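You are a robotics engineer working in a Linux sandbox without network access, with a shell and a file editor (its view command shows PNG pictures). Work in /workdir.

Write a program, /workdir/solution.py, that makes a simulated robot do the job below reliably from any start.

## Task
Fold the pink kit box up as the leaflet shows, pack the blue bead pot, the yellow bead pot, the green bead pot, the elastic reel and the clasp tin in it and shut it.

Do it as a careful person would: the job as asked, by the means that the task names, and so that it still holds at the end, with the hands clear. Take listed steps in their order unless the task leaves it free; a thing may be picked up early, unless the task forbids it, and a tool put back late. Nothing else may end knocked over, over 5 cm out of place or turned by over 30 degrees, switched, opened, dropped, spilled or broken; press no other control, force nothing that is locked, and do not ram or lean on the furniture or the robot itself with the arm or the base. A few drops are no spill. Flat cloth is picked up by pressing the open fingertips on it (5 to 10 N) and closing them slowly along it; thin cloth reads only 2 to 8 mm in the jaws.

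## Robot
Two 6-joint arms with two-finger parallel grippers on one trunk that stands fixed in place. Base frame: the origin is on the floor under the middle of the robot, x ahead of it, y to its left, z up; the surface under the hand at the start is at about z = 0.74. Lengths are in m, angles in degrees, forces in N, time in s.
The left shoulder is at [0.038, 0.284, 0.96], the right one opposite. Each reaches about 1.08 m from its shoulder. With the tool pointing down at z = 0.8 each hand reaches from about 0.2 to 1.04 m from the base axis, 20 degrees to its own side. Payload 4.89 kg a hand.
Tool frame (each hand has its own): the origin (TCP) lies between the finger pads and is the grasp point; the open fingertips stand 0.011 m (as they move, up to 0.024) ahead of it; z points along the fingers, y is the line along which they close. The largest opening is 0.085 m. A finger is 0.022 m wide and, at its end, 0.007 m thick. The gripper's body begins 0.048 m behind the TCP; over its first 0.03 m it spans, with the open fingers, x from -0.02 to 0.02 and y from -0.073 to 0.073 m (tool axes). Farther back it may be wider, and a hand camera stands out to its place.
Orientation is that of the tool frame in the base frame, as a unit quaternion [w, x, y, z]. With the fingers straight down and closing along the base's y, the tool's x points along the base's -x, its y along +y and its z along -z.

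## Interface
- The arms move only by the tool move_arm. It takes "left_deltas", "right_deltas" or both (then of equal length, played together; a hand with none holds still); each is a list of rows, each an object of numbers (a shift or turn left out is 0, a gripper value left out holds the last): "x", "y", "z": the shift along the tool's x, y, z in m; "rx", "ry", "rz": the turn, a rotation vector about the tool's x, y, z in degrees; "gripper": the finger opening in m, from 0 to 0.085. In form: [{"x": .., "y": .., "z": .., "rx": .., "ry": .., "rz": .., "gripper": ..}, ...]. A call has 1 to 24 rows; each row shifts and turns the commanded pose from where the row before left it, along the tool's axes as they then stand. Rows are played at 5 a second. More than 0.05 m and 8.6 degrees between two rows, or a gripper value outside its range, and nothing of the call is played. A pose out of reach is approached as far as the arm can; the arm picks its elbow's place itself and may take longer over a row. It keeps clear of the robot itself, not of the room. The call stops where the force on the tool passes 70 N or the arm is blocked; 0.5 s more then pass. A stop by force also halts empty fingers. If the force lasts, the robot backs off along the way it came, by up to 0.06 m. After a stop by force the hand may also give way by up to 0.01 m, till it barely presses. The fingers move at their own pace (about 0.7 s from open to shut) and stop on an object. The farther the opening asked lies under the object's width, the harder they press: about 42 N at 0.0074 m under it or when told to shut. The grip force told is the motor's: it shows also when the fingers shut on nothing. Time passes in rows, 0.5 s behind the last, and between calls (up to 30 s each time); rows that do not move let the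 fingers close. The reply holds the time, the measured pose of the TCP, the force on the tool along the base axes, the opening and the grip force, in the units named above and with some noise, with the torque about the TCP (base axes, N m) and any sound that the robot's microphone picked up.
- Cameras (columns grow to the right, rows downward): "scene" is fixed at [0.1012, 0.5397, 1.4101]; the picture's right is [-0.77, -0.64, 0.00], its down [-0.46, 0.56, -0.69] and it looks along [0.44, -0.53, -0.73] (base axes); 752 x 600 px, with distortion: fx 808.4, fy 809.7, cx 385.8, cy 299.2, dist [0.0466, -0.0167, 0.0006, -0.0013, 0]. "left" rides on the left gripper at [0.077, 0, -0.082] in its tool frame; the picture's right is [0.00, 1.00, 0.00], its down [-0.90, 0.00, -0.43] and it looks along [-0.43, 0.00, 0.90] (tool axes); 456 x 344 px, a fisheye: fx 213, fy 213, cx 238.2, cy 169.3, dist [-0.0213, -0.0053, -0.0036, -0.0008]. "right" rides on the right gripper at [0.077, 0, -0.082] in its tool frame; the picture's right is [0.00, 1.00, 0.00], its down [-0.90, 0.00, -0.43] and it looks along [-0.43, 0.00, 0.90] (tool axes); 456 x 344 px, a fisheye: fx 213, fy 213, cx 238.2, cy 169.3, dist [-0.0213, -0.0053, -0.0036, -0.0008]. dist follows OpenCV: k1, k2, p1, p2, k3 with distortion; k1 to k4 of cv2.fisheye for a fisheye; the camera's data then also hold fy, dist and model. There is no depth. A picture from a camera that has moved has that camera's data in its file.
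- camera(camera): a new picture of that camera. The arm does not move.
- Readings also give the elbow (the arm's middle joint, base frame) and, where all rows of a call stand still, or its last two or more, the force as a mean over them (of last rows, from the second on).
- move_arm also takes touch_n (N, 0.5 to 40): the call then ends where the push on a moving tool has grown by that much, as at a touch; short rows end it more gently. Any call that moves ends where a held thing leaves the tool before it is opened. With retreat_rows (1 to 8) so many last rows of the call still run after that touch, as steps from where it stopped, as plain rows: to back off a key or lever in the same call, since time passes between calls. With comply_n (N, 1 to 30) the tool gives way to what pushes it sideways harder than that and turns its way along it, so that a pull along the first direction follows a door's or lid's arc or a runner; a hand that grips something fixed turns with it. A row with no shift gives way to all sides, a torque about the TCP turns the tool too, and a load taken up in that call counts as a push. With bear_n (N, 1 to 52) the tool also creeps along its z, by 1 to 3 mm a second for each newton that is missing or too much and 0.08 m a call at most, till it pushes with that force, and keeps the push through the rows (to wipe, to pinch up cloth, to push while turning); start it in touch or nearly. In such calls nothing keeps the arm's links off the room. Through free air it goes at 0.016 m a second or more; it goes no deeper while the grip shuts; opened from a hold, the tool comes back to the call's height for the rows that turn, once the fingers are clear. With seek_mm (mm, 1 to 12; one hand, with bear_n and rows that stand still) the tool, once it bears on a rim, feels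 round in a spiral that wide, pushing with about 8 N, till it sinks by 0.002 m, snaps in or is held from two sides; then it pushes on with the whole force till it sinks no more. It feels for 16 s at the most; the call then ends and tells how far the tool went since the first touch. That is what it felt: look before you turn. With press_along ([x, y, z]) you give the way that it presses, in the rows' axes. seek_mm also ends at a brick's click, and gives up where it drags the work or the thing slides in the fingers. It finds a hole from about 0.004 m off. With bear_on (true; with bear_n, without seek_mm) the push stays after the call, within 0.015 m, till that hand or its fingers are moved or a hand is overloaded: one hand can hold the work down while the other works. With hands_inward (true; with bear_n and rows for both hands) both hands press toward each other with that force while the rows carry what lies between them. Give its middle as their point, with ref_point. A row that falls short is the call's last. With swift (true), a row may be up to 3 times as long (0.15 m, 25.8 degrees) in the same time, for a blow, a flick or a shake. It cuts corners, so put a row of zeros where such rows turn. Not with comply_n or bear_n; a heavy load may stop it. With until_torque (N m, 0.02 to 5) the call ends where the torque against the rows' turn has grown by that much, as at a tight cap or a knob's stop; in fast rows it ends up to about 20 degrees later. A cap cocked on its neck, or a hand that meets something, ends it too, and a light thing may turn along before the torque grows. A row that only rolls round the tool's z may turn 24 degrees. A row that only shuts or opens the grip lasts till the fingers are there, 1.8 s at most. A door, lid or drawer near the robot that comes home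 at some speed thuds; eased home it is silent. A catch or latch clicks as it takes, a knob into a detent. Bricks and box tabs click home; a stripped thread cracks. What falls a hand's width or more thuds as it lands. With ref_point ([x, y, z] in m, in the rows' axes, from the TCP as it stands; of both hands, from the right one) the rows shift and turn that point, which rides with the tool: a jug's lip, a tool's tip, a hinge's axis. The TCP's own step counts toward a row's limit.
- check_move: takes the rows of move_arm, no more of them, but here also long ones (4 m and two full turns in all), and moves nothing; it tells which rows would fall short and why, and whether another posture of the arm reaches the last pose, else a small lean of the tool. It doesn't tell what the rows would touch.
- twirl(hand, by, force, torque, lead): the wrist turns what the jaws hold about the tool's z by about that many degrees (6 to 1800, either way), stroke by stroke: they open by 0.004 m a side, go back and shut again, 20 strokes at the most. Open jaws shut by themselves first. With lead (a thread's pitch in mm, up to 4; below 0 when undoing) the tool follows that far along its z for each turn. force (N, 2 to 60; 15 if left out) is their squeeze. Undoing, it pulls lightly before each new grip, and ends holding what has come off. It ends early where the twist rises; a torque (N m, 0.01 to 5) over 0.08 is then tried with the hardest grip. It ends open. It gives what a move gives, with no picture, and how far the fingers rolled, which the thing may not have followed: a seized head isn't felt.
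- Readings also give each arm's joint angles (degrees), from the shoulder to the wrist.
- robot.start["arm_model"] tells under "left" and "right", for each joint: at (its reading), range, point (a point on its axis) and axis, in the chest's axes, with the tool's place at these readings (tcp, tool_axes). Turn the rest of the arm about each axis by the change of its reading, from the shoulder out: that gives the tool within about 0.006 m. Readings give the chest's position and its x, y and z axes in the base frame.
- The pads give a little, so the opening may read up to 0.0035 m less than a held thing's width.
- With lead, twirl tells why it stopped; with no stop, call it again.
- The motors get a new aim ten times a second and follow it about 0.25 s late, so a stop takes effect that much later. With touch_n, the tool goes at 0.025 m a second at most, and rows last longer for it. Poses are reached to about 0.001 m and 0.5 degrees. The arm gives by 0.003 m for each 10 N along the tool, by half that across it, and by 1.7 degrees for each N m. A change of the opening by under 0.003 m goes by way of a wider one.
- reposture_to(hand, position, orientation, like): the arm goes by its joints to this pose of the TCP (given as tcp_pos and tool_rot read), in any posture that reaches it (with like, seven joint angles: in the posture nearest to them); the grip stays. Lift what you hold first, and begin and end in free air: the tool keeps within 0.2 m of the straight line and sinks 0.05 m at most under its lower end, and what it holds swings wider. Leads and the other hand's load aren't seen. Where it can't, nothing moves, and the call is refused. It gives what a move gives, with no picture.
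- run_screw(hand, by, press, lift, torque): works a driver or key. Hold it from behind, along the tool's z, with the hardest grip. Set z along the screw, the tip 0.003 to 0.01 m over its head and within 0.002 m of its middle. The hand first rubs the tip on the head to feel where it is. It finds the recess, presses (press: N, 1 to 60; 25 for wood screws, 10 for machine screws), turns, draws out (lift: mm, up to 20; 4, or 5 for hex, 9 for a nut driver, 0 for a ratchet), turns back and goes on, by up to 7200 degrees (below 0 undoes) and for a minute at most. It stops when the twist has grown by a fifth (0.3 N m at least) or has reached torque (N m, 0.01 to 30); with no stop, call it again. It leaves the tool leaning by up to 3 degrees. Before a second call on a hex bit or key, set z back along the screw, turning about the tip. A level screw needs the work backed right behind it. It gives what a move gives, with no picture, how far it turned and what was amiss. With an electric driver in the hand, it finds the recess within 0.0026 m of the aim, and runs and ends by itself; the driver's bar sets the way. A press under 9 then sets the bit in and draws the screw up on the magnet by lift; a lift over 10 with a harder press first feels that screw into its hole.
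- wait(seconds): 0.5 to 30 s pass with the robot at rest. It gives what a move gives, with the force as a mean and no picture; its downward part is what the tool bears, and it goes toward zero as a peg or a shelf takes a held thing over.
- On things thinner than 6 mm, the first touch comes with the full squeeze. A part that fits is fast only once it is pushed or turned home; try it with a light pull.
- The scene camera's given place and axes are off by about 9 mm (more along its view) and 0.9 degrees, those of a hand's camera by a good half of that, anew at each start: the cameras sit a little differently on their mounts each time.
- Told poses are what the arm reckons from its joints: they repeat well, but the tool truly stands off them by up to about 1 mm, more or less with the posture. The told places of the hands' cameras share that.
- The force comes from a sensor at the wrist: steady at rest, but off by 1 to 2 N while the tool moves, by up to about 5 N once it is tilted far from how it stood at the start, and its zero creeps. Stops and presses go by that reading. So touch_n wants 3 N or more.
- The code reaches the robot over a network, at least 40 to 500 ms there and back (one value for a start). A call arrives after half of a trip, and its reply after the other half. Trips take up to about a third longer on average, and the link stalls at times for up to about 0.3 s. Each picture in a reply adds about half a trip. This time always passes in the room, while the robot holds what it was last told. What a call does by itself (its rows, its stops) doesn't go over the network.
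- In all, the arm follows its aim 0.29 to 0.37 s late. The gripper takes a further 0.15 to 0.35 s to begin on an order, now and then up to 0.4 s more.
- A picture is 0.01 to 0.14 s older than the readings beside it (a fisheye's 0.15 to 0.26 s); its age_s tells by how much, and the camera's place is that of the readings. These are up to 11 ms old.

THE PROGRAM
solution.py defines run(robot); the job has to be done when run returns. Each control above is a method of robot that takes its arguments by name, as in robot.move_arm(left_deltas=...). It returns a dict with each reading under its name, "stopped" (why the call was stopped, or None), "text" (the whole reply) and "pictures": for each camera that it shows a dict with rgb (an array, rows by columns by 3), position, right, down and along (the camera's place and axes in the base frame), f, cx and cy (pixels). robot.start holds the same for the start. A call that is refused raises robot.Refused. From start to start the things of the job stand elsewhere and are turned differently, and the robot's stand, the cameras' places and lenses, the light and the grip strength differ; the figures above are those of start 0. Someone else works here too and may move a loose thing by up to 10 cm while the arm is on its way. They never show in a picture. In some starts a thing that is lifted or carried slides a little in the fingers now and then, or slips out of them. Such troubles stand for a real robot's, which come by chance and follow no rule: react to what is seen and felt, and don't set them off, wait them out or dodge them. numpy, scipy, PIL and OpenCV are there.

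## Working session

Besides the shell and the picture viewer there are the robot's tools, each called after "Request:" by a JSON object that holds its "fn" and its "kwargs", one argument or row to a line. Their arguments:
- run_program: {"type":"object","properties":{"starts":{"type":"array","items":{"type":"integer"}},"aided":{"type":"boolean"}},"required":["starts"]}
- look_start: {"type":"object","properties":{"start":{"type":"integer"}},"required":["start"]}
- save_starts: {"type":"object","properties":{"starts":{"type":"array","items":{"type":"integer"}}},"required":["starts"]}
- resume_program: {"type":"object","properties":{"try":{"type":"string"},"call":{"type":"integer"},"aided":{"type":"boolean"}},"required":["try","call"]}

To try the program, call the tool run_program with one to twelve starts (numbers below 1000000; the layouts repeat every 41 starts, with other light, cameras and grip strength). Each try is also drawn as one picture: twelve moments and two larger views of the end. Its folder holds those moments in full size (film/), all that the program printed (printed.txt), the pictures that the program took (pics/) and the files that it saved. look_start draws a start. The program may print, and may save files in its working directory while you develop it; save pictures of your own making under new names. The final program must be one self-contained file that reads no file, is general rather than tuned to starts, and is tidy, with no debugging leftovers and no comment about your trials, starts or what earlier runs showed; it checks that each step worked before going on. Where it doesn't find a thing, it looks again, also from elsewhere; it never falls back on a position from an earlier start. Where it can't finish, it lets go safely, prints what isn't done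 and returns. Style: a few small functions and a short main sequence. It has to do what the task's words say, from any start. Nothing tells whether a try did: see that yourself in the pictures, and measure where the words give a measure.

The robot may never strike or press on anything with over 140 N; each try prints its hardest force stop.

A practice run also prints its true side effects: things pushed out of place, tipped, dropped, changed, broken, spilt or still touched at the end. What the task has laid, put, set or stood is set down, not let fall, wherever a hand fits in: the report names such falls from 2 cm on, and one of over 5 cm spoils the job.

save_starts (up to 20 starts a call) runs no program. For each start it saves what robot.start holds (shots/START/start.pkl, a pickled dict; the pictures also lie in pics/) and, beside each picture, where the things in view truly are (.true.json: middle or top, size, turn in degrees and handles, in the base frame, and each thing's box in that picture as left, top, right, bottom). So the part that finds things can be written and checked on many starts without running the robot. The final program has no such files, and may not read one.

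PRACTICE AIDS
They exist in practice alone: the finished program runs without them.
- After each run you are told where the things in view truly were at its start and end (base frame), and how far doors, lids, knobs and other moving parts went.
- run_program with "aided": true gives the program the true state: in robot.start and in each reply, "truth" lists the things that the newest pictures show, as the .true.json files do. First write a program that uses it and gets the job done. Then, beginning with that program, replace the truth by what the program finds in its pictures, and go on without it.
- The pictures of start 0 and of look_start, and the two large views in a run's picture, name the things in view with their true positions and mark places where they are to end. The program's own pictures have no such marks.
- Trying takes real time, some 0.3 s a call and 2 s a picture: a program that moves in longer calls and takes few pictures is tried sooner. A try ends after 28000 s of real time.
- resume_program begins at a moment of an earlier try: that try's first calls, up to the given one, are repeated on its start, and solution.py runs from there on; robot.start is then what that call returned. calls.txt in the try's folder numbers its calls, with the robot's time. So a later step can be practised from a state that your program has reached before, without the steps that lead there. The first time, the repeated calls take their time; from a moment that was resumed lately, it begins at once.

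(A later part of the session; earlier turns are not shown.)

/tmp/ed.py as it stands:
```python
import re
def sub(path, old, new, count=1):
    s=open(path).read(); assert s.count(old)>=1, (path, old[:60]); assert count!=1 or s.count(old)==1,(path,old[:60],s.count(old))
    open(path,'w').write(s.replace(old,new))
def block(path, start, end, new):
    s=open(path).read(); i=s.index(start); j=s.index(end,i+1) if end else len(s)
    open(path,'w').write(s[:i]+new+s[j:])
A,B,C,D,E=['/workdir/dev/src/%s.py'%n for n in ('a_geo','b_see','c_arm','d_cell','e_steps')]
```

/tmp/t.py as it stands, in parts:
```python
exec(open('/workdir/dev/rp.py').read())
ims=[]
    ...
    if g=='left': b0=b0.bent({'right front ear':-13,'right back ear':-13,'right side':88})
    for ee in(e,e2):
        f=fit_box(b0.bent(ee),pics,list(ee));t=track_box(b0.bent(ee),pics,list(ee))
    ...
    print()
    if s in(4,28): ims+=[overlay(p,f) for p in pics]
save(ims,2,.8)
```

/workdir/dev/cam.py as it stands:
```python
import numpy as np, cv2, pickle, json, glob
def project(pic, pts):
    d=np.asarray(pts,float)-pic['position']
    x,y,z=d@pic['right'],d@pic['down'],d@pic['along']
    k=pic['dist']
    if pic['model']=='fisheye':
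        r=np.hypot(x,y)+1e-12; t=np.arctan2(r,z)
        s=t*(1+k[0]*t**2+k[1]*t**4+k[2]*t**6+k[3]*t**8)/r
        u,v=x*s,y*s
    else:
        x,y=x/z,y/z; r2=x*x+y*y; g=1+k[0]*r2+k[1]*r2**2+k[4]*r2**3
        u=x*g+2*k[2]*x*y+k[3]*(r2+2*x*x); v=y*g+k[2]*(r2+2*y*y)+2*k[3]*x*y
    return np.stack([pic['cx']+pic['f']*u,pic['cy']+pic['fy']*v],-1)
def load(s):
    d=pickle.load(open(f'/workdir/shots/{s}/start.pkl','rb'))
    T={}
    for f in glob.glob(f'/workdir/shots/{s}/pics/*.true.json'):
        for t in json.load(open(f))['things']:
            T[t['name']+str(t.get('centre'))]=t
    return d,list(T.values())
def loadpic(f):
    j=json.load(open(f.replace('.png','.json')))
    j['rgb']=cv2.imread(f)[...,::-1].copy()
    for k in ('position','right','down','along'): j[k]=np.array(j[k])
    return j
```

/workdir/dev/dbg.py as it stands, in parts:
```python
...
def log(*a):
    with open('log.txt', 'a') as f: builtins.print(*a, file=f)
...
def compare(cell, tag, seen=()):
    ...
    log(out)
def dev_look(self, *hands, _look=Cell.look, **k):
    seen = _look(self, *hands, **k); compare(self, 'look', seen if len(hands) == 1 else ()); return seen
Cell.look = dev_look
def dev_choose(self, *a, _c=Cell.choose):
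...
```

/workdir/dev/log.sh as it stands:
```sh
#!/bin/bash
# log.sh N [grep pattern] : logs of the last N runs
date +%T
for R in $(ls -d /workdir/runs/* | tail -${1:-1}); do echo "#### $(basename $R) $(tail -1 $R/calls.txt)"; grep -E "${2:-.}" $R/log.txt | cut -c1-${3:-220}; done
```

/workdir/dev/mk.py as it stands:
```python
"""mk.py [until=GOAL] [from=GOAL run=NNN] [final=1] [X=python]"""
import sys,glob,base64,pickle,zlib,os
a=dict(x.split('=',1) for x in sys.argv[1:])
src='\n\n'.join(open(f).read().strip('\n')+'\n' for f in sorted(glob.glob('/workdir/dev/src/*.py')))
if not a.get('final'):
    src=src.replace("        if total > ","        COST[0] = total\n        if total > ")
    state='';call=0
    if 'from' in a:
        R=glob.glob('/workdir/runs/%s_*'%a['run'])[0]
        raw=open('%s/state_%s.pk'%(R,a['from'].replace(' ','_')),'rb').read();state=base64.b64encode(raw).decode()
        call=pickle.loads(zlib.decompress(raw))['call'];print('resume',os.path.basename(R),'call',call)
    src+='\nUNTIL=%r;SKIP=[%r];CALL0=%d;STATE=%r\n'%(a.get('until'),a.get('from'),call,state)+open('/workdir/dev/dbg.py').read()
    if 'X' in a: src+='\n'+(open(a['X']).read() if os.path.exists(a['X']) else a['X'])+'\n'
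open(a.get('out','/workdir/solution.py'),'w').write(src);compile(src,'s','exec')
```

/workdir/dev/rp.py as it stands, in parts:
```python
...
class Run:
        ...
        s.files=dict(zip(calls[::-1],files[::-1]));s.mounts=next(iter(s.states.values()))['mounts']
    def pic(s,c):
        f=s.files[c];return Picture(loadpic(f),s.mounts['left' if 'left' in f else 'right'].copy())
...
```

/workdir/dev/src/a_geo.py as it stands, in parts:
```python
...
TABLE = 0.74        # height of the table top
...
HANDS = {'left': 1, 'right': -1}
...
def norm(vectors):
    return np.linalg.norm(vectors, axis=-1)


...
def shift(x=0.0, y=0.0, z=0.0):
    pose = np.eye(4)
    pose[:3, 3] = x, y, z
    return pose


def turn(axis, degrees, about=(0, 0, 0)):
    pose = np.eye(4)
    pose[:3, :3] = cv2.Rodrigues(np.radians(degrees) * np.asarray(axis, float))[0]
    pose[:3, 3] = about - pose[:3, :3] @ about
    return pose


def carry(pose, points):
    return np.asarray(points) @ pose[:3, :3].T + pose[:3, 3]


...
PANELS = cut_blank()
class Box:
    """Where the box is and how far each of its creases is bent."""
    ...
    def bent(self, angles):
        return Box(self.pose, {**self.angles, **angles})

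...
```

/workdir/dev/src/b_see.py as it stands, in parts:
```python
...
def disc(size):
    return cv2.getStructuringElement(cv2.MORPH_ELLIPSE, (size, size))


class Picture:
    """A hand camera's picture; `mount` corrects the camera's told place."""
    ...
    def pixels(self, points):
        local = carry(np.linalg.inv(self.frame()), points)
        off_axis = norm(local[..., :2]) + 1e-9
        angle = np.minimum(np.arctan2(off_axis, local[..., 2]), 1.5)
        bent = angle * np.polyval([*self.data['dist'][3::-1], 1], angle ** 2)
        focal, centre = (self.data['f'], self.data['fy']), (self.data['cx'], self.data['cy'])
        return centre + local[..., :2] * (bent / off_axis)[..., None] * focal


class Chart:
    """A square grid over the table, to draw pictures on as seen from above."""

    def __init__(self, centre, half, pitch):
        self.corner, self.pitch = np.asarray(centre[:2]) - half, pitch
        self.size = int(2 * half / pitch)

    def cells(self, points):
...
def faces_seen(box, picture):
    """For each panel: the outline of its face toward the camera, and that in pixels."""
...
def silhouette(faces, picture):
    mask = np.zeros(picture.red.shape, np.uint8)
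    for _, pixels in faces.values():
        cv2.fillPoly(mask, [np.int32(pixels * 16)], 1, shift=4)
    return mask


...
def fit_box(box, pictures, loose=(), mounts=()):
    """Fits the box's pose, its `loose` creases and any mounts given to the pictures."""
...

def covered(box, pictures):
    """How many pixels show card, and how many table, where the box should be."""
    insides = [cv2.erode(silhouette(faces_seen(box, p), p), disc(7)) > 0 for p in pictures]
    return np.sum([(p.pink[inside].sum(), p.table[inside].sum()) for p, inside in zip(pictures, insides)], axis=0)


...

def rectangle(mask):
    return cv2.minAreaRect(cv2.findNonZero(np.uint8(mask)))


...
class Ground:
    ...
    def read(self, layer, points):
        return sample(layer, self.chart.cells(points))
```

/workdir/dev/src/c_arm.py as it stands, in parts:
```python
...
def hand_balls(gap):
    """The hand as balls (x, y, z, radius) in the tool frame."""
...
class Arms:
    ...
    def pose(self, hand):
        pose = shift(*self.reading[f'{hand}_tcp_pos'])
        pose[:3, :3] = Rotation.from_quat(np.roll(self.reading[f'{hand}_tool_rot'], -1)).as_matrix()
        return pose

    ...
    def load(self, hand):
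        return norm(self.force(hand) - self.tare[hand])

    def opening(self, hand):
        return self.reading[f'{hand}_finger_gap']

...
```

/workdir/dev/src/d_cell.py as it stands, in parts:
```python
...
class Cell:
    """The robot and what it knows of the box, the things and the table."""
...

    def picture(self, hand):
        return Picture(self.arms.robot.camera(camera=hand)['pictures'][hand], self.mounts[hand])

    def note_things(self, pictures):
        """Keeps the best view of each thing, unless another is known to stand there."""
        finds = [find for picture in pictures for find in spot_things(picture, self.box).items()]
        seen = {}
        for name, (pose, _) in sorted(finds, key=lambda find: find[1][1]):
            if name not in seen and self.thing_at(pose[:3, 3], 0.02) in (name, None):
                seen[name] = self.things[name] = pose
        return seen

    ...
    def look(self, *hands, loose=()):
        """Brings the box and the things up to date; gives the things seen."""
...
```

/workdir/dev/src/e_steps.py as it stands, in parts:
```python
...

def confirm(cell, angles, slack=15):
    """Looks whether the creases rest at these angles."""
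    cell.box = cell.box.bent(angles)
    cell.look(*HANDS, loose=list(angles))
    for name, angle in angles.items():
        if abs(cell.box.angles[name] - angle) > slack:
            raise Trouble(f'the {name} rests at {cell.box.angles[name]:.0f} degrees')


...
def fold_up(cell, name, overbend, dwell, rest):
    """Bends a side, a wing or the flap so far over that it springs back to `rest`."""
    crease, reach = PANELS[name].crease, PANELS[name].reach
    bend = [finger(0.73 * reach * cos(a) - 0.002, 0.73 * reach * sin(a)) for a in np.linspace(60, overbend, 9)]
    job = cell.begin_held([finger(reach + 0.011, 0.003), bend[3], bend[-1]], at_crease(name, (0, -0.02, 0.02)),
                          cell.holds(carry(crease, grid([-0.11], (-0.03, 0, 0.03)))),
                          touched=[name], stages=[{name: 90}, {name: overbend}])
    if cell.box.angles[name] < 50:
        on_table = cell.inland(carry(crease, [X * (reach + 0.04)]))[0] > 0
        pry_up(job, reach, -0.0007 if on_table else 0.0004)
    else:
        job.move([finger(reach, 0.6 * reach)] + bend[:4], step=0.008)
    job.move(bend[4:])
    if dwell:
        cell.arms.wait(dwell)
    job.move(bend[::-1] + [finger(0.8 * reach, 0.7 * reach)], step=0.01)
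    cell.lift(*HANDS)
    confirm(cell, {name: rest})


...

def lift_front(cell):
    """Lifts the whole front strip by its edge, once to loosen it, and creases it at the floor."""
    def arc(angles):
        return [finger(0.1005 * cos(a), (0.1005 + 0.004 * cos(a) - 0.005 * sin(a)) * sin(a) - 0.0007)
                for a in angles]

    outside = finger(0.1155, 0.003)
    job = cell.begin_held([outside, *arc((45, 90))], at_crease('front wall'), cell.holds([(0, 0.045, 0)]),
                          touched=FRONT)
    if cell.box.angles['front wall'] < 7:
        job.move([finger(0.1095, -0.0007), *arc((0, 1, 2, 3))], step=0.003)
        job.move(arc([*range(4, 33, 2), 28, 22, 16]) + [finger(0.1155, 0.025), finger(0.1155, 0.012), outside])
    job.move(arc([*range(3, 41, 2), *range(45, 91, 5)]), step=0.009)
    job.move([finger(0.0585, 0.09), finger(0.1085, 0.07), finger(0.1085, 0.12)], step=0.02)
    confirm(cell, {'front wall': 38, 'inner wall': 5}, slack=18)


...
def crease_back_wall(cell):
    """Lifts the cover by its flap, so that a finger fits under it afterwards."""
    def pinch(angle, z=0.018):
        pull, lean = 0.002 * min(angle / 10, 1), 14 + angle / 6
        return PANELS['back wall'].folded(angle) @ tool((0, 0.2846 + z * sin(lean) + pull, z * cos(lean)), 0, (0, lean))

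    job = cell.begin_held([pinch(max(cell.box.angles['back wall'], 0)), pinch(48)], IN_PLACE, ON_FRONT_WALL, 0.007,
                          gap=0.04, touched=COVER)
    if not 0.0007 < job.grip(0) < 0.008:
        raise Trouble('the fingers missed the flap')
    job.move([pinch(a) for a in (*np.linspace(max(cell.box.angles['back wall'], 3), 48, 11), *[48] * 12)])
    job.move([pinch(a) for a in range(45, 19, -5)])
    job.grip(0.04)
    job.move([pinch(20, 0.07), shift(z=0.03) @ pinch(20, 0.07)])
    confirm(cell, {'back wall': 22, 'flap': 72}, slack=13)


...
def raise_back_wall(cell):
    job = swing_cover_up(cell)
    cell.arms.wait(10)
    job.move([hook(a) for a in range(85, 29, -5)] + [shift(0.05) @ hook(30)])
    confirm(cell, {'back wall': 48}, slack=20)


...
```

View /workdir/dev/m.png

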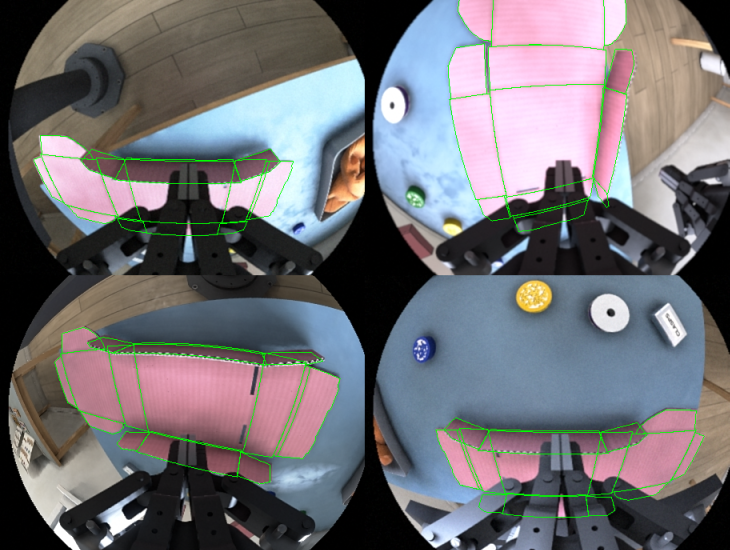

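```bash
cd /workdir && cat > /tmp/e2.py <<'EOF'
exec(open('/tmp/ed.py').read())
sub(B,'''        return centre + local[..., :2] * (bent / off_axis)[..., None] * focal
''','''        return centre + local[..., :2] * (bent / off_axis)[..., None] * focal

    def blot_out(self, centres, radii):
        """Takes what these balls hide for neither card nor table."""
        hidden = np.zeros(self.red.shape, np.uint8)
        for pixel, radius, away in zip(self.pixels(centres), radii, norm(centres - self.told[:3, 3])):
            if away > 0.05:
                cv2.circle(hidden, np.int32(pixel), int(1.4 * self.data['f'] * radius / away), 1, -1)
        self.pink[hidden > 0] = self.table[hidden > 0] = False
''')
block(B,"def covered","def rectangle",'''def covered(box, pictures, rim=0):
    """How many pixels show card, and how many table, where the box should be."""
    insides = [cv2.erode(silhouette(faces_seen(box, p), p), disc(2 * rim + 1)) > 0 for p in pictures]
    return np.sum([(p.pink[inside].sum(), p.table[inside].sum()) for p, inside in zip(pictures, insides)], axis=0)


def track_box(box, pictures, loose=(), mounts=()):
    """Fits the box, trying its loose creases at other angles too; None if it is not there."""
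    box = fit_box(box, pictures, loose, mounts)
    for name in loose:
        rivals = [box] + [box.bent({name: angle}) for angle in range(-20, 151, 10)]
        scores = [covered(rival, pictures) @ (1, -1) + 700 * (rival is box) for rival in rivals]
        if np.argmax(scores):
            box = fit_box(rivals[np.argmax(scores)], pictures, loose)
    card, table = covered(box, pictures, rim=3)
    return box if table <= 0.04 * card else None


''')
block(D,"    def picture(self","    def note_things",'''    def picture(self, hand):
        arms = self.arms
        picture = Picture(arms.robot.camera(camera=hand)['pictures'][hand], self.mounts[hand])
        fingers = hand_balls(arms.opening(hand))[:10]
        picture.blot_out(carry(arms.pose(hand), fingers[:, :3]), fingers[:, 3])
        return picture

''')
sub(E,"    confirm(cell, {name: rest})","    confirm(cell, {name: rest}, about={ear: -17 for ear, panel in PANELS.items() if panel.parent == name})")
block(E,"def confirm","    for name, angle in angles",'''def confirm(cell, angles, slack=15, about=()):
    """Looks whether creases rest at these `angles`; others are only guessed to be `about` so."""
    guesses = {**angles, **dict(about)}
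    cell.box = cell.box.bent(guesses)
    cell.look(*HANDS, loose=list(guesses))
''')
sub(E,"{'front wall': 38, 'inner wall': 5}, slack=18)","{'front wall': 38}, slack=18, about={'inner wall': 5})")
sub(E,"{'back wall': 22, 'flap': 72}, slack=13)","{'back wall': 22}, slack=12, about={'lid': 0, 'flap': 72})")
sub(E,"confirm(cell, {'back wall': 48}, slack=20)","confirm(cell, {'back wall': 48}, slack=20, about={'lid': 0})")
G='/workdir/dev/dbg.py'
block(G,"def dev_look","Cell.look = ",'''LOOKS = []
def dev_look(self, *hands, _look=Cell.look, **k):
    spy, seen, tag = self.arms.robot, (), 'lookFAIL'
    rec = dict(call=spy.n + 1, hands=hands, box=(self.box.pose, self.box.angles), loose=k.get('loose', ()), gaps=[self.arms.opening(h) for h in hands], things=dict(self.things))
    try:
        seen = _look(self, *hands, **k); tag = 'look'; return seen
    finally:
        compare(self, tag, seen if len(hands) == 1 else ())
        LOOKS.append(dict(rec, truth={k: t for k, t in spy.truth.items() if t['n'] >= rec['call']}, items=[t for n, t in spy.items if n >= rec['call']]))
        pickle.dump(LOOKS, open('looks.pk', 'wb'))
''')
R='/workdir/dev/rp.py'
block(R,"    def pic(s","    def box",'''    def pic(s,c,gap=0):
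        f=s.files[c];p=Picture(loadpic(f),s.mounts['left' if 'left' in f else 'right'].copy())
        M=np.eye(4);M[:3]=np.transpose([(0,1,0),(-.902,0,-.431),(-.431,0,.902),(.077,0,-.082)]);b=hand_balls(gap)[:10]
        p.blot_out(carry(p.told@np.linalg.inv(M),b[:,:3]),b[:,3]);return p
    def looks(s):
        for l in pickle.load(open(s.R+'/looks.pk','rb')):
            l['box']=Box(*l['box']);l['pics']=lambda l=l:[s.pic(l['call']+i,g) for i,g in enumerate(l['gaps'])];yield l
''')
EOF
python3 /tmp/e2.py && sed -i 's/ims+=\[overlay(p,f) for p in pics\]/ims+=[classes(p) for p in pics]/; s/save(ims,2,.8)/save(ims,4,.5)/' /tmp/t.py && sed -i "s/for ee in(e,e2):/for ee in(e2,{**e2,f'{g} side':0}):/" /tmp/t.py && python3 /tmp/t.py
```

```text
4 [ 88.1 -29.3 -15. ] [64460   143] [ 88.1 -29.3 -15. ] | 4 [ -2.2 -15.  -15. ] [63521  6025] [ 87.3 -29.  -15. ] | 
24 [ 88.  -11.2 -12.6] [68784     3] [ 88.  -11.2 -12.6] | 24 [  0. -15. -15.] [68365  3262] [ 84.5 -10.2 -12.2] | 
28 [ 90.  -19.1 -16.1] [61554   122] [ 90.  -19.1 -16.1] | 28 [ 20.5 -13.1  -3.3] [61259  5929] [ 89.1 -19.  -15.2] | 
14 [ 85.  -16.  -15.3] [56350    73] [ 85.  -16.  -15.3] | 14 [ -1.5 -10.7 -19.3] [55106  7856] [ 85.2 -15.2 -15.8] | 
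37 [ 88.2 -15.  -15. ] [61432     4] [ 88.2 -15.  -15. ] | 37 [ 13.2 -15.   11.3] [60814  5891] [ 87.  -15.  -12.7] | 
20 [ 82.7 -13.  -13.1] [53876    15] [ 82.7 -13.  -13.1] | 20 [ 26.1 -15.    0.1] [53471  5075] [ 82.2 -12.9 -12.8] | 
```

View /workdir/dev/m.png

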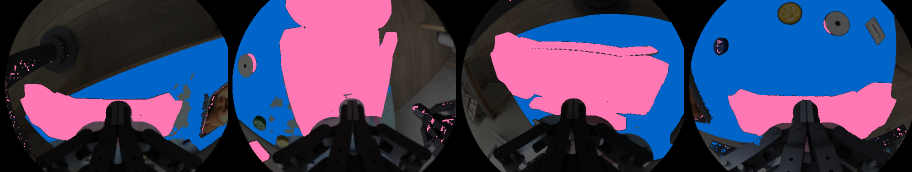

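```bash
cd /workdir && cat > /tmp/e3.py <<'EOF'
exec(open('/tmp/ed.py').read())
G='/workdir/dev/dbg.py'
sub(G,"Cell.look = dev_look",'''def rescue_look(self, *hands, **k):
    spy = self.arms.robot; n0 = spy.n; err = None; seen = {}
    try: seen = dev_look(self, *hands, **k)
    except Trouble as e: err = e
    fresh = {k: t for k, t in spy.truth.items() if t['n'] > n0}
    for n, a in self.box.angles.items():
        t = fresh.get(n, {}).get('now')
        if t is not None and abs(a - t) > 12 and t > -3 and n != 'wall top': log('  RESCUE', n, round(a), t); self.box.angles[n] = t
    if err:
        b = fresh.get('pink kit box')
        if not b or norm(self.box.pose[:2, 3] - b['centre'][:2]) > .015: raise err
        log('  RESCUE look', spy.n); self.box.pose = shift(*b['centre'][:2], TABLE) @ turn(Z, b['yaw'])
    return seen
Cell.look = rescue_look''')
EOF
python3 /tmp/e3.py && python3 dev/mk.py && python3 dev/mock.py 7
```

```text
7 TL yaw 170 x 0.42 t 566 cpu 15  rsu(3,2,0) rwi(-2,-5,-5) fi(-1,0,10)
```

Request:
{"fn": "run_program", "kwargs": {
  "starts": [4,28,24,37,20],
  "aided": true
}}

```text
start 4: the program ran to its end; ended at 605 s after 259 calls; force stops 0; side effects: none; picture: runs/045_start4/film.png
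truly, at the start (base frame, m): pink kit box middle [0.616, 0.07, 0.741], turned 111.0 degrees; bead pot middle [0.941, 0.058, 0.748], turned -154.0 degrees; pink kit box inside top [0.615, 0.069, 0.743], turned 111.0 degrees; bead pot middle [0.794, -0.042, 0.748], turned -111.0 degrees; bead pot middle [0.734, -0.108, 0.748], turned 148.0 degrees; elastic reel middle [0.589, -0.137, 0.748], turned -143.0 degrees; clasp tin middle [0.58, -0.227, 0.748], turned -7.0 degrees; pink kit box right side middle [0.58, 0.164, 0.741], turned to -0.0 degrees (shut 90.0, open 0.0); pink kit box right front ear middle [0.68, 0.203, 0.741], turned to -0.0 degrees (shut 90.0, open 0.0); pink kit box right back ear middle [0.481, 0.126, 0.741], turned to 0.0 degrees (shut 90.0, open 0.0); pink kit box front wall middle [0.716, 0.108, 0.741], turned to -0.0 degrees (shut 90.0, open 0.0); leaflet middle [0.839, -0.254, 0.873], turned -124.0 degrees; pink kit box wall top middle [0.742, 0.118, 0.741], turned to -0.0 degrees (shut 90.0, open 0.0); pink kit box back wall middle [0.517, 0.031, 0.741], turned to -0.0 degrees (shut 90.0, open 0.0); pink kit box inner wall middle [0.768, 0.128, 0.741], turned to 0.0 degrees (shut 90.0, open 0.0); pink kit box right lid wing middle [0.386, 0.079, 0.741], turned to 0.0 degrees (shut 90.0, open 0.0)
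truly, at the end (base frame, m): pink kit box middle [0.608, 0.071, 0.741], turned 116.0 degrees; bead pot middle [0.941, 0.058, 0.748], turned -154.0 degrees; pink kit box inside top [0.606, 0.071, 0.743], turned 116.0 degrees; bead pot middle [0.794, -0.042, 0.748], turned -111.0 degrees; bead pot middle [0.734, -0.108, 0.748], turned 148.0 degrees; elastic reel middle [0.589, -0.137, 0.748], turned -143.0 degrees; clasp tin middle [0.58, -0.227, 0.748], turned -7.0 degrees; pink kit box right lid wing middle [0.424, 0.069, 0.84], turned to 74.4 degrees (shut 90.0, open 0.0); pink kit box left lid wing middle [0.49, -0.07, 0.84], turned to 75.4 degrees (shut 90.0, open 0.0); pink kit box lid flap middle [0.405, -0.025, 0.895], turned to 71.4 degrees (shut 90.0, open 0.0); pink kit box right side middle [0.575, 0.141, 0.767], turned to 89.0 degrees (shut 90.0, open 0.0)
truly, parts that move: pink kit box right side turns from 90 (shut) to 0 (open) degrees: -0 at the start, -0 to 148.5 on the way, 89 at the end; pink kit box right front ear turns from 90 (shut) to 0 (open) degrees: -0 at the start, -35.9 to 169.2 on the way, 89.6 at the end; pink kit box right back ear turns from 90 (shut) to 0 (open) degrees: 0 at the start, -35.8 to 168.9 on the way, 88.2 at the end; pink kit box front wall turns from 90 (shut) to 0 (open) degrees: -0 at the start, -0 to 90.5 on the way, 89.5 at the end; pink kit box wall top turns from 90 (shut) to 0 (open) degrees: -0 at the start, -0 to 98.1 on the way, 81.3 at the end; pink kit box back wall turns from 90 (shut) to 0 (open) degrees: -0 at the start, -0.2 to 0.5 on the way, -0 at the end; pink kit box inner wall turns from 90 (shut) to 0 (open) degrees: 0 at the start, 0 to 110.5 on the way, 97.8 at the end; pink kit box right lid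 wing turns from 90 (shut) to 0 (open) degrees: 0 at the start, 0 to 144.7 on the way, 74.4 at the end
right wing in: the arm does not reach that far
back wall up: the back wall rests at 130 degrees
back wall up: the back wall rests at 130 degrees
back wall up: the back wall rests at 140 degrees
Not done: back wall up, blue bead pot packed, yellow bead pot packed, green bead pot packed, elastic reel packed, clasp tin packed, lid shut

start 28: the program ran to its end; ended at 832 s after 388 calls; force stops 0; side effects: none; picture: runs/045_start28/film.png
truly, at the start (base frame, m): pink kit box middle [0.363, -0.027, 0.741], turned 172.0 degrees; bead pot middle [0.592, 0.108, 0.748], turned 180.0 degrees; pink kit box inside top [0.363, -0.029, 0.743], turned 172.0 degrees; bead pot middle [0.61, -0.055, 0.748], turned 173.0 degrees; bead pot middle [0.7, 0.228, 0.748], turned -138.0 degrees; elastic reel middle [0.583, -0.134, 0.748], turned 122.0 degrees; clasp tin middle [0.573, -0.219, 0.748], turned 37.0 degrees; leaflet middle [0.782, -0.041, 0.873], turned -98.0 degrees; orange t-shirt middle [0.487, 0.424, 0.77], its own corners (two of the hem, then the upper outer ends) [[0.505, 0.417, 0.745], [0.471, 0.475, 0.745], [0.449, 0.511, 0.749], [0.553, 0.351, 0.745]], the middle of its top edge [0.487, 0.539, 0.745], 24% lying open; pink kit box left lid wing middle [0.426, -0.249, 0.741], turned to 0.0 degrees (shut 90.0, open 0.0); pink kit box left back ear middle [0.45, -0.146, 0.741], turned to 0.0 degrees (shut 90.0, open 0.0); grey basket middle [0.48, 0.44, 0.76], turned -90.0 degrees; pink kit box left front ear middle [0.478, 0.066, 0.741], turned to -0.0 degrees (shut 90.0, open 0.0); pink kit box inner wall middle [0.385, 0.135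, 0.741], turned to -0.0 degrees (shut 90.0, open 0.0); pink kit box left side middle [0.464, -0.04, 0.741], turned to -0.0 degrees (shut 90.0, open 0.0); pink kit box wall top middle [0.381, 0.107, 0.741], turned to -0.0 degrees (shut 90.0, open 0.0)
truly, at the end (base frame, m): pink kit box middle [0.316, 0.097, 0.741], turned -168.0 degrees; bead pot middle [0.315, 0.091, 0.751], turned -134.0 degrees; pink kit box inside top [0.316, 0.095, 0.743], turned -168.0 degrees; bead pot middle [0.326, 0.048, 0.751], turned -125.0 degrees; bead pot middle [0.357, 0.101, 0.751], turned -86.0 degrees; elastic reel middle [0.306, 0.141, 0.751], turned -7.0 degrees; clasp tin middle [0.277, 0.087, 0.751], turned 101.0 degrees; orange t-shirt middle [0.487, 0.424, 0.77], its own corners (two of the hem, then the upper outer ends) [[0.505, 0.417, 0.745], [0.471, 0.475, 0.745], [0.449, 0.511, 0.749], [0.553, 0.351, 0.745]], the middle of its top edge [0.487, 0.539, 0.745], 24% lying open; grey basket middle [0.48, 0.44, 0.76], turned -90.0 degrees; pink kit box lid flap middle [0.365, -0.136, 0.882], turned to 72.5 degrees (shut 90.0, open 0.0); pink kit box wall top middle [0.3, 0.174, 0.792], turned to 83.0 degrees (shut 90.0, open 0.0); pink kit box front wall middle [0.299, 0.177, 0.767], turned to 89.5 degrees (shut 90.0, open 0.0); pink kit box inner wall middle [0.3, 0.17, 0.768], turned to 96.2 degrees (shut 90.0, open 0.0); pink kit box right lid wing middle [0.276, -0.09, 0.834], turned to 74.4 degrees (shut 90.0, open 0.0); pink kit box lid middle [0.353, -0.083, 0.817], turned to -0.2 degrees (shut 90.0, open 0.0); pink kit box left side middle [0.391, 0.112, 0.767], turned to 89.8 degrees (shut 90.0, open 0.0)
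truly, parts that move: pink kit box left lid wing turns from 90 (shut) to 0 (open) degrees: 0 at the start, 0 to 144.7 on the way, 75.1 at the end; pink kit box left back ear turns from 90 (shut) to 0 (open) degrees: 0 at the start, -31.6 to 170 on the way, 88.9 at the end; pink kit box left front ear turns from 90 (shut) to 0 (open) degrees: -0 at the start, -31.7 to 167.3 on the way, 89.6 at the end; pink kit box inner wall turns from 90 (shut) to 0 (open) degrees: -0 at the start, -0 to 100 on the way, 96.2 at the end; pink kit box left side turns from 90 (shut) to 0 (open) degrees: -0 at the start, -0 to 147.6 on the way, 89.8 at the end; pink kit box wall top turns from 90 (shut) to 0 (open) degrees: -0 at the start, -0 to 98 on the way, 83 at the end; pink kit box front wall turns from 90 (shut) to 0 (open) degrees: -0 at the start, -0 to 90.5 on the way, 89.5 at the end; pink kit box lid turns from 90 (shut) to 0 (open) degrees: -0 at the start, -1 to 14 on the way, -0.2 at the end
elastic reel packed: the elastic reel is not in the box
elastic reel packed: the elastic reel is not to be seen
clasp tin packed: the clasp tin is not in the box
clasp tin packed: the clasp tin is not to be seen
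clasp tin packed: the clasp tin is not to be seen
Not done: clasp tin packed, lid shut

start 24: the program ran to its end; ended at 732 s after 307 calls; force stops 0; side effects: none; picture: runs/045_start24/film.png
truly, at the start (base frame, m): pink kit box middle [0.723, 0.017, 0.741], turned 142.0 degrees; bead pot middle [0.955, 0.126, 0.748], turned -141.0 degrees; pink kit box inside top [0.722, 0.015, 0.743], turned 142.0 degrees; bead pot middle [0.96, -0.017, 0.748], turned 66.0 degrees; bead pot middle [0.878, -0.056, 0.748], turned -97.0 degrees; elastic reel middle [0.836, -0.129, 0.748], turned -118.0 degrees; clasp tin middle [0.786, -0.219, 0.748], turned -24.0 degrees; pink kit box right front ear middle [0.709, 0.164, 0.741], turned to -0.0 degrees (shut 90.0, open 0.0); pink kit box right side middle [0.643, 0.08, 0.741], turned to -0.0 degrees (shut 90.0, open 0.0); pink kit box front wall middle [0.789, 0.101, 0.741], turned to -0.0 degrees (shut 90.0, open 0.0); pink kit box wall top middle [0.806, 0.123, 0.741], turned to -0.0 degrees (shut 90.0, open 0.0); pink kit box inner wall middle [0.824, 0.145, 0.741], turned to 0.0 degrees (shut 90.0, open 0.0); pink kit box left lid wing middle [0.663, -0.206, 0.741], turned to 0.0 degrees (shut 90.0, open 0.0); pink kit box right back ear middle [0.577, -0.004, 0.741], turned to 0.0 degrees (shut 90.0, open 0.0); pink kit box lid flap middle [0.534, -0.223, 0.741], turned to -0.0 degrees (shut 90.0, open 0.0); pink kit box lid middle [0.594, -0.147, 0.741], turned to 0.0 degrees (shut 90.0, open 0.0)
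truly, at the end (base frame, m): pink kit box middle [0.652, 0.029, 0.741], turned 141.0 degrees; bead pot middle [0.65, 0.027, 0.751], turned -135.0 degrees; pink kit box inside top [0.651, 0.027, 0.743], turned 141.0 degrees; bead pot middle [0.678, 0.062, 0.751], turned 127.0 degrees; bead pot middle [0.62, -0.008, 0.751], turned -156.0 degrees; elastic reel middle [0.686, -0.004, 0.751], turned -24.0 degrees; clasp tin middle [0.786, -0.219, 0.748], turned -24.0 degrees; pink kit box lid flap middle [0.506, -0.153, 0.887], turned to 71.5 degrees (shut 90.0, open 0.0); pink kit box left lid wing middle [0.604, -0.154, 0.836], turned to 74.3 degrees (shut 90.0, open 0.0); pink kit box lid middle [0.539, -0.112, 0.82], turned to 2.7 degrees (shut 90.0, open 0.0); pink kit box right lid wing middle [0.484, -0.057, 0.836], turned to 73.8 degrees (shut 90.0, open 0.0)
truly, parts that move: pink kit box right front ear turns from 90 (shut) to 0 (open) degrees: -0 at the start, -27.9 to 168.4 on the way, 89.6 at the end; pink kit box right side turns from 90 (shut) to 0 (open) degrees: -0 at the start, -0 to 146.7 on the way, 88.8 at the end; pink kit box front wall turns from 90 (shut) to 0 (open) degrees: -0 at the start, -0 to 90.5 on the way, 89.5 at the end; pink kit box wall top turns from 90 (shut) to 0 (open) degrees: -0 at the start, -0 to 98 on the way, 81.2 at the end; pink kit box inner wall turns from 90 (shut) to 0 (open) degrees: 0 at the start, -1.3 to 101.6 on the way, 97.8 at the end; pink kit box left lid wing turns from 90 (shut) to 0 (open) degrees: 0 at the start, 0 to 143.3 on the way, 74.3 at the end; pink kit box right back ear turns from 90 (shut) to 0 (open) degrees: 0 at the start, -27.9 to 170.6 on the way, 88.9 at the end; pink kit box lid flap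 turns from 90 (shut) to 0 (open) degrees: -0 at the start, -0 to 138.7 on the way, 71.5 at the end
front wall up: the front wall rests at -1 degrees
inner wall rolled over: the arm does not reach that far
elastic reel packed: the elastic reel is not in the box
elastic reel packed: the arm does not reach that far
elastic reel packed: the arm does not reach that far
Not done: elastic reel packed, clasp tin packed, lid shut

start 37: the program ran to its end; ended at 731 s after 378 calls; force stops 2, the hardest at 70 N; side effects: none; picture: runs/045_start37/film.png
truly, at the start (base frame, m): pink kit box middle [0.501, -0.122, 0.741], turned -11.0 degrees; bead pot middle [0.661, 0.161, 0.748], turned -144.0 degrees; pink kit box inside top [0.502, -0.12, 0.743], turned -11.0 degrees; bead pot middle [0.693, -0.056, 0.748], turned -82.0 degrees; bead pot middle [0.655, 0.009, 0.748], turned -157.0 degrees; elastic reel middle [0.612, 0.24, 0.748], turned 8.0 degrees; clasp tin middle [0.683, -0.16, 0.748], turned 101.0 degrees; pink kit box lid flap middle [0.558, 0.178, 0.741], turned to 0.0 degrees (shut 90.0, open 0.0); orange t-shirt middle [0.537, 0.424, 0.77], its own corners (two of the hem, then the upper outer ends) [[0.555, 0.416, 0.745], [0.521, 0.475, 0.745], [0.499, 0.511, 0.749], [0.603, 0.351, 0.745]], the middle of its top edge [0.537, 0.539, 0.745], 24% lying open; pink kit box front wall middle [0.482, -0.227, 0.741], turned to -0.0 degrees (shut 90.0, open 0.0); pink kit box wall top middle [0.476, -0.255, 0.741], turned to -0.0 degrees (shut 90.0, open 0.0); pink kit box inner wall middle [0.471, -0.282, 0.741], turned to -0.0 degrees (shut 90.0, open 0.0); pink kit box right front ear middle [0.581, -0.246, 0.741], turned to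 -0.0 degrees (shut 90.0, open 0.0); pink kit box right lid wing middle [0.63, 0.069, 0.741], turned to 0.0 degrees (shut 90.0, open 0.0); grey basket middle [0.53, 0.44, 0.76], turned -90.0 degrees; pink kit box lid middle [0.54, 0.083, 0.741], turned to 0.0 degrees (shut 90.0, open 0.0)
truly, at the end (base frame, m): pink kit box middle [0.43, -0.151, 0.741], turned -15.0 degrees; bead pot middle [0.43, -0.152, 0.751], turned -179.0 degrees; pink kit box inside top [0.43, -0.149, 0.743], turned -15.0 degrees; bead pot middle [0.443, -0.105, 0.751], turned 178.0 degrees; bead pot middle [0.389, -0.136, 0.751], turned 139.0 degrees; elastic reel middle [0.476, -0.158, 0.751], turned -63.0 degrees; clasp tin middle [0.683, -0.158, 0.748], turned 102.0 degrees; orange t-shirt middle [0.537, 0.424, 0.77], its own corners (two of the hem, then the upper outer ends) [[0.555, 0.416, 0.745], [0.521, 0.475, 0.745], [0.499, 0.511, 0.749], [0.603, 0.351, 0.745]], the middle of its top edge [0.537, 0.539, 0.745], 24% lying open; pink kit box wall top middle [0.41, -0.227, 0.792], turned to 83.7 degrees (shut 90.0, open 0.0); grey basket middle [0.53, 0.44, 0.76], turned -90.0 degrees; pink kit box front wall middle [0.409, -0.23, 0.767], turned to 89.5 degrees (shut 90.0, open 0.0); pink kit box inner wall middle [0.411, -0.223, 0.768], turned to 95.4 degrees (shut 90.0, open 0.0); pink kit box lid flap middle [0.49, 0.077, 0.884], turned to 73.2 degrees (shut 90.0, open 0.0); pink kit box right side middle [0.504, -0.17, 0.767], turned to 89.8 degrees (shut 90.0, open 0.0); pink kit box left side middle [0.356, -0.131, 0.767], turned to 89.8 degrees (shut 90.0, open 0.0); pink kit box left lid wing middle [0.399, 0.037, 0.835], turned to 72.9 degrees (shut 90.0, open 0.0)
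truly, parts that move: pink kit box lid flap turns from 90 (shut) to 0 (open) degrees: 0 at the start, 0 to 144.8 on the way, 73.2 at the end; pink kit box front wall turns from 90 (shut) to 0 (open) degrees: -0 at the start, -0 to 90.5 on the way, 89.5 at the end; pink kit box wall top turns from 90 (shut) to 0 (open) degrees: -0 at the start, -0 to 98 on the way, 83.7 at the end; pink kit box inner wall turns from 90 (shut) to 0 (open) degrees: -0 at the start, -1.5 to 99.5 on the way, 95.4 at the end; pink kit box right front ear turns from 90 (shut) to 0 (open) degrees: -0 at the start, -27.9 to 168.4 on the way, 89.6 at the end; pink kit box right lid wing turns from 90 (shut) to 0 (open) degrees: 0 at the start, 0 to 144.9 on the way, 74.4 at the end; pink kit box lid turns from 90 (shut) to 0 (open) degrees: 0 at the start, -1.1 to 14.4 on the way, -0.1 at the end; pink kit box left lid wing turns from 90 (shut) to 0 (open) degrees: 0 at the start, 0 to 142.9 on the way, 72.9 at the end
front wall up: the front wall rests at 4 degrees
left wing in: stopped in row 5 (left hand): the force on the tool passed its limit at 70 N (the readings are from after the stop); the commanded pose is now the measured one
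left wing in: stopped in row 7 (left hand): the force on the tool passed its limit at 70 N (the readings are from after the stop); the commanded pose is now the measured one
elastic reel packed: the elastic reel is not in the box
elastic reel packed: the elastic reel is not to be seen
clasp tin packed: there is no room left in the box
clasp tin packed: there is no room left in the box
clasp tin packed: there is no room left in the box
Not done: clasp tin packed, lid shut

start 20: the program ran to its end; ended at 426 s after 171 calls; force stops 0; side effects: none; picture: runs/045_start20/film.png
truly, at the start (base frame, m): pink kit box middle [0.374, -0.128, 0.741], turned 157.0 degrees; bead pot middle [0.583, 0.01, 0.748], turned -156.0 degrees; pink kit box inside top [0.373, -0.13, 0.743], turned 157.0 degrees; bead pot middle [0.67, 0.179, 0.748], turned 4.0 degrees; bead pot middle [0.522, 0.073, 0.748], turned -93.0 degrees; elastic reel middle [0.588, -0.11, 0.748], turned -115.0 degrees; clasp tin middle [0.596, -0.256, 0.748], turned 135.0 degrees; leaflet middle [0.781, -0.103, 0.873], turned -90.0 degrees; orange t-shirt middle [0.487, 0.324, 0.77], its own corners (two of the hem, then the upper outer ends) [[0.505, 0.316, 0.745], [0.471, 0.375, 0.745], [0.449, 0.411, 0.749], [0.553, 0.251, 0.745]], the middle of its top edge [0.487, 0.439, 0.745], 24% lying open; pink kit box inner wall middle [0.437, 0.023, 0.741], turned to -0.0 degrees (shut 90.0, open 0.0); pink kit box left front ear middle [0.509, -0.068, 0.741], turned to -0.0 degrees (shut 90.0, open 0.0); pink kit box wall top middle [0.426, -0.003, 0.741], turned to -0.0 degrees (shut 90.0, open 0.0); grey basket middle [0.48, 0.34, 0.76], turned -90.0 degrees; pink kit box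 front wall middle [0.415, -0.029, 0.741], turned to -0.0 degrees (shut 90.0, open 0.0); pink kit box left back ear middle [0.427, -0.265, 0.741], turned to 0.0 degrees (shut 90.0, open 0.0); pink kit box right front ear middle [0.322, 0.01, 0.741], turned to -0.0 degrees (shut 90.0, open 0.0)
truly, at the end (base frame, m): pink kit box middle [0.421, -0.19, 0.741], turned 156.0 degrees; bead pot middle [0.583, 0.01, 0.748], turned -156.0 degrees; pink kit box inside top [0.42, -0.191, 0.743], turned 156.0 degrees; bead pot middle [0.67, 0.179, 0.748], turned 4.0 degrees; bead pot middle [0.522, 0.073, 0.748], turned -93.0 degrees; elastic reel middle [0.588, -0.11, 0.748], turned -115.0 degrees; clasp tin middle [0.596, -0.256, 0.748], turned 135.0 degrees; orange t-shirt middle [0.487, 0.324, 0.77], its own corners (two of the hem, then the upper outer ends) [[0.505, 0.316, 0.745], [0.471, 0.375, 0.745], [0.449, 0.411, 0.749], [0.553, 0.251, 0.745]], the middle of its top edge [0.487, 0.439, 0.745], 24% lying open; pink kit box left lid wing middle [0.417, -0.42, 0.742], turned to 0.0 degrees (shut 90.0, open 0.0); pink kit box left back ear middle [0.433, -0.282, 0.768], turned to 88.7 degrees (shut 90.0, open 0.0); pink kit box lid middle [0.335, -0.38, 0.742], turned to -0.3 degrees (shut 90.0, open 0.0); grey basket middle [0.48, 0.34, 0.76], turned -90.0 degrees; pink kit box lid flap middle [0.295, -0.468, 0.741], turned to 0.0 degrees (shut 90.0, open 0.0); pink kit box back wall middle [0.377, -0.287, 0.742], turned to 0.2 degrees (shut 90.0, open 0.0); pink kit box right back ear middle [0.343, -0.241, 0.768], turned to 88.6 degrees (shut 90.0, open 0.0); pink kit box right lid wing middle [0.251, -0.345, 0.742], turned to 0.0 degrees (shut 90.0, open 0.0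)
truly, parts that move: pink kit box inner wall turns from 90 (shut) to 0 (open) degrees: -0 at the start, -1.3 to 2.5 on the way, -0.4 at the end; pink kit box left front ear turns from 90 (shut) to 0 (open) degrees: -0 at the start, -27.9 to 165.9 on the way, 86.9 at the end; pink kit box wall top turns from 90 (shut) to 0 (open) degrees: -0 at the start, -1 to 2.6 on the way, 0.7 at the end; pink kit box front wall turns from 90 (shut) to 0 (open) degrees: -0 at the start, -0 to 2 on the way, 0.9 at the end; pink kit box left back ear turns from 90 (shut) to 0 (open) degrees: 0 at the start, -27.9 to 169.2 on the way, 88.7 at the end; pink kit box right front ear turns from 90 (shut) to 0 (open) degrees: -0 at the start, -27.9 to 170.1 on the way, 88.9 at the end; pink kit box left lid wing turns from 90 (shut) to 0 (open) degrees: 0 at the start, 0 to 0 on the way, 0 at the end; pink kit box lid turns from 90 (shut) to 0 (open) degrees: -0 at the start, -0.3 to -0 on the way, -0.3 at the end
front wall up: the front wall rests at -3 degrees
front wall up: the front wall rests at 5 degrees
front wall up: the front wall rests at -2 degrees
Not done: front wall up, inner wall rolled over, right wing in, left wing in, flap in, back wall creased, back wall up, blue bead pot packed, yellow bead pot packed, green bead pot packed, elastic reel packed, clasp tin packed, lid shut
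```

```bash
cd /workdir && bash dev/log.sh 5 'RESCUE|end real|Error|\[[0-9]+\] ' 150
```

```text
16:10:33
#### 045_start20 171 425.3 s move_arm
  RESCUE inner wall 16 -0.4
end real 577 15:52:24
#### 045_start24 307 732.3 s move_arm
  RESCUE front wall 117 89.5
  RESCUE inner wall 19 100.5
  [162] ['roll_front'] heard: click, click
  RESCUE left wing 86 74.4
  [256] ['pack', 'set_down'] stopped in row 9 (left hand): the force on the tool changed by as much as was asked; the commanded pose now lies on the r
  [271] ['pack', 'set_down'] stopped in row 9 (left hand): the force on the tool changed by as much as was asked; the commanded pose now lies on the r
  [284] ['pack', 'set_down'] stopped in row 9 (left hand): the force on the tool changed by as much as was asked; the commanded pose now lies on the r
  [297] ['pack', 'set_down'] stopped in row 9 (right hand): the force on the tool changed by as much as was asked; the commanded pose now lies on the 
  [303] ['look_round', 'travel'] left hand out of reach, approached as far as the arm can: row 19 (row 19: joint 3 at its end (1 is at the shoulder); 
  [306] ['look_round', 'travel'] left hand out of reach, approached as far as the arm can: row 1 (row 1: joint 3 at its end (1 is at the shoulder); sh
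end real 997 15:52:22
#### 045_start28 388 831.4 s move_arm
  [112] ['roll_front'] heard: click, click
  [208] ['pack', 'set_down'] stopped in row 9 (right hand): the force on the tool changed by as much as was asked; the commanded pose now lies on the 
  [221] ['pack', 'set_down'] stopped in row 9 (right hand): the force on the tool changed by as much as was asked; the commanded pose now lies on the 
  [234] ['pack', 'set_down'] stopped in row 9 (left hand): the force on the tool changed by as much as was asked; the commanded pose now lies on the r
  [247] ['pack', 'set_down'] stopped in row 9 (right hand): the force on the tool changed by as much as was asked; the commanded pose now lies on the 
  [330] ['pack', 'set_down'] stopped in row 9 (right hand): the force on the tool changed by as much as was asked; the commanded pose now lies on the 
  [344] ['pack', 'set_down'] stopped in row 9 (right hand): the force on the tool changed by as much as was asked; the commanded pose now lies on the 
end real 1054 15:52:26
#### 045_start37 378 730.5 s move_arm
  [134] ['roll_front'] heard: click, click
  [160] ['fold_up', 'pry_up'] stopped in row 5 (left hand): the force on the tool passed its limit at 70 N (the readings are from after the stop); the
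  [170] ['fold_up', 'pry_up'] stopped in row 7 (left hand): the force on the tool passed its limit at 70 N (the readings are from after the stop); the
  [248] ['pack', 'set_down'] stopped in row 9 (left hand): the force on the tool changed by as much as was asked; the commanded pose now lies on the r
  [262] ['pack', 'set_down'] stopped in row 9 (left hand): the force on the tool changed by as much as was asked; the commanded pose now lies on the r
  [275] ['pack', 'set_down'] stopped in row 9 (left hand): the force on the tool changed by as much as was asked; the commanded pose now lies on the r
  [288] ['pack', 'set_down'] stopped in row 9 (left hand): the force on the tool changed by as much as was asked; the commanded pose now lies on the r
  [339] ['pack', 'set_down'] stopped in row 9 (right hand): the force on the tool changed by as much as was asked; the commanded pose now lies on the 
  [350] ['pack', 'set_down'] stopped in row 9 (right hand): the force on the tool changed by as much as was asked; the commanded pose now lies on the 
  [362] ['pack', 'set_down'] stopped in row 9 (right hand): the force on the tool changed by as much as was asked; the commanded pose now lies on the 
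  [375] ['pack', 'set_down'] stopped in row 9 (right hand): the force on the tool changed by as much as was asked; the commanded pose now lies on the 
end real 942 15:53:06
#### 045_start4 259 605.3 s move_arm
  RESCUE right side 70 84.3
  RESCUE left back ear 75 87.4
  RESCUE left side 110 88.2
  RESCUE left front ear 103 90.5
  [206] ['crease_back_wall', 'begin_held'] heard: click, click
end real 826 15:52:29
```

```bash
cd /workdir; for s in 20 24 37 28 4; do echo "## $s"; awk '/== front wall up/,/== inner/' runs/045_start$s/log.txt | grep -E "look|choose" | cut -c1-130 | head -4; grep -E "lift_front [lr]" runs/045_start$s/moves.txt | sed 's/g0.0000//g; s/lift_front//; s/  */ /g' | head -8; done
```

```text
## 20
  108 choose right spin 0 at [0. 0.] | other tip [  0.1 -19.9  16.7] lean [-0. -4.] yaw -60 | cost 23.4 (0.0s)
  110 look err[-0.3 -0.6  0.3]
  116 look err[ 0.1 -0.7 -0.1] moved[-28.3  43.   -0.5]
  116 choose left spin 0 at [ 0.  -8.2] | other tip [1.2 4.5 0.7] lean [-20.   0.] yaw -32 | cost 4.6 (0.1s)
123 311.1 l10 F[ 5.5 11.5 -0.5] r0 F[-6.8 -2.4 30.7] 
124 316.4 l21 F[-0.1 0. -0.5] r0 F[-5.9 -1.8 30.2] 
125 322.2 l24 F[-0.1 0.5 -0.6] r0 F[-5.7 -1.5 30.1] 
126 324.8 l7 F[-0.3 0.4 -1. ] r0 F[-5.3 -2.2 29.9] 
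127 327.6 l9 F[-0.5 0.7 -0.9] r0 F[-5.4 -1.9 30.3] 
147 363.3 l10 F[ 5.2 12.5 0.2] r0 F[-6.5 -1.5 32.2] 
148 368.6 l21 F[-0.4 -0.1 0.1] r0 F[-6.1 -2.3 32.3] 
149 374.7 l24 F[-0.3 0.2 -0.3] r0 F[-5.5 -2.3 32.4] 
## 24
  104 choose left spin 0 at [ 0.  -8.2] | other tip [1.  3.8 0.6] lean [-20.  -0.] yaw 118 | cost 3.9 (0.1s)
  107 look err[ 0.6 -0.4  0. ]
  117 look err[ 0.7 -0.8  0.1] iw=5/-1
  120 look err[ 1.1 -0.4  0.2] fw=3/? wt=-6/2 iw=1/-1
111 274.0 l10 F[ 6.4 8.1 -0.3] r0 F[-7.3 -2.3 27.2] 
112 279.1 l21 F[-0.2 0.1 0. ] r0 F[-7. -2. 27.] 
113 284.9 l24 F[ 0.4 0.3 -0.6] r0 F[-6.2 -2.4 26.3] 
114 287.3 l7 F[ 0.1 0.3 -0.5] r0 F[-5.9 -2.1 26.9] 
115 291.0 l9 F[ 0.3 0.9 -0.3] r0 F[-5.8 -2.6 26.6] 
127 310.8 l10 F[ 5.9 7.8 -0.4] r0 F[-6.9 -2.4 27.4] 
128 316.0 l21 F[-0.2 -0.3 -0.2] r0 F[-6.5 -2.3 27. ] 
129 321.7 l24 F[1.4 3. 1.1] r0 F[-6. -2.5 26.7] 
## 37
  94 choose right spin 0 at [ 0.  -8.2] | other tip [0.  4.5 0.3] lean [-0.  0.] yaw 90 | cost 3.8 (0.1s)
  97 look err[ 0.8 -0.4  0.1]
  107 look err[ 1.4 -0.2  0.1] moved[ 1.5  0.4 -0. ] fw=4/1
  110 look err[ 0.3 -0.9  0.1] wt=0/3
101 221.2 l0 F[-6.1 7.6 34.3] r10 F[ -2.2 -13.4 0.6] 
102 226.2 l0 F[-5.9 6.9 33.9] r21 F[0.6 0.6 0.9] 
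103 231.8 l0 F[-5. 6.7 33.6] r24 F[ 0.4 0.6 -0.3] 
104 234.1 l0 F[-5. 6. 33.3] r7 F[0.1 0.1 0.2] 
105 237.5 l0 F[-4.3 5.9 33.4] r9 F[0. 0.1 0. ] 
117 252.8 l0 F[-6.6 7.6 34.3] r10 F[ -1.6 -12.9 0.4] 
118 257.6 l0 F[-5.7 7.1 34.3] r21 F[0. 0.2 0.8] 
119 263.1 l0 F[-5.2 7.2 33.7] r24 F[-0.8 -2.6 0.9] 
## 28
  88 choose left spin 0 at [ 0.  -8.2] | other tip [0.  4.5 0.3] lean [-0.  0.] yaw 90 | cost 4.3 (0.1s)
  91 look err[ 0.8 -0.5  0.2]
  101 look err[ 0.5 -0.1  0.3] fw=36/? wt=0/13 iw=9/1
95 238.9 l9 F[ 4.3 13.8 0.1] r0 F[-7.2 -6.1 39.2] 
96 244.0 l21 F[-0.4 0.2 0.7] r0 F[-6.6 -5.4 38.7] 
97 249.7 l24 F[0.5 4.5 1.9] r0 F[-5.7 -6. 38.5] 
98 252.0 l7 F[0.6 1.9 0.6] r0 F[-5.9 -5. 39.5] 
99 254.7 l9 F[-0.1 0.3 -0.9] r0 F[-5.5 -5.4 38.3] 
## 4
  105 choose left spin 180 at [ 0.  -8.2] | other tip [-0.9  4.   0.6] lean [17. 10.] yaw -150 | cost 3.5 (0.1s)
  110 look err[-0.7  0.1 -0.5] ls=88/88 lfe=90/90
  120 look err[-0.3  0.8 -0.6] fw=41/? wt=0/7 iw=4/1
114 263.2 l10 F[ 9.9 2.3 -0.3] r0 F[-4.7 -5.1 29.3] 
115 268.2 l21 F[-0.2 0.6 0.2] r0 F[-5. -4.9 29.2] 
116 273.8 l24 F[3.7 1.6 2.9] r0 F[-4.6 -5.3 29. ] 
117 276.9 l7 F[1.1 0.5 0.8] r0 F[-4.5 -5.3 29.4] 
118 279.5 l9 F[-0.4 0.1 -0.8] r0 F[-4.4 -4.9 29.3] 
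```

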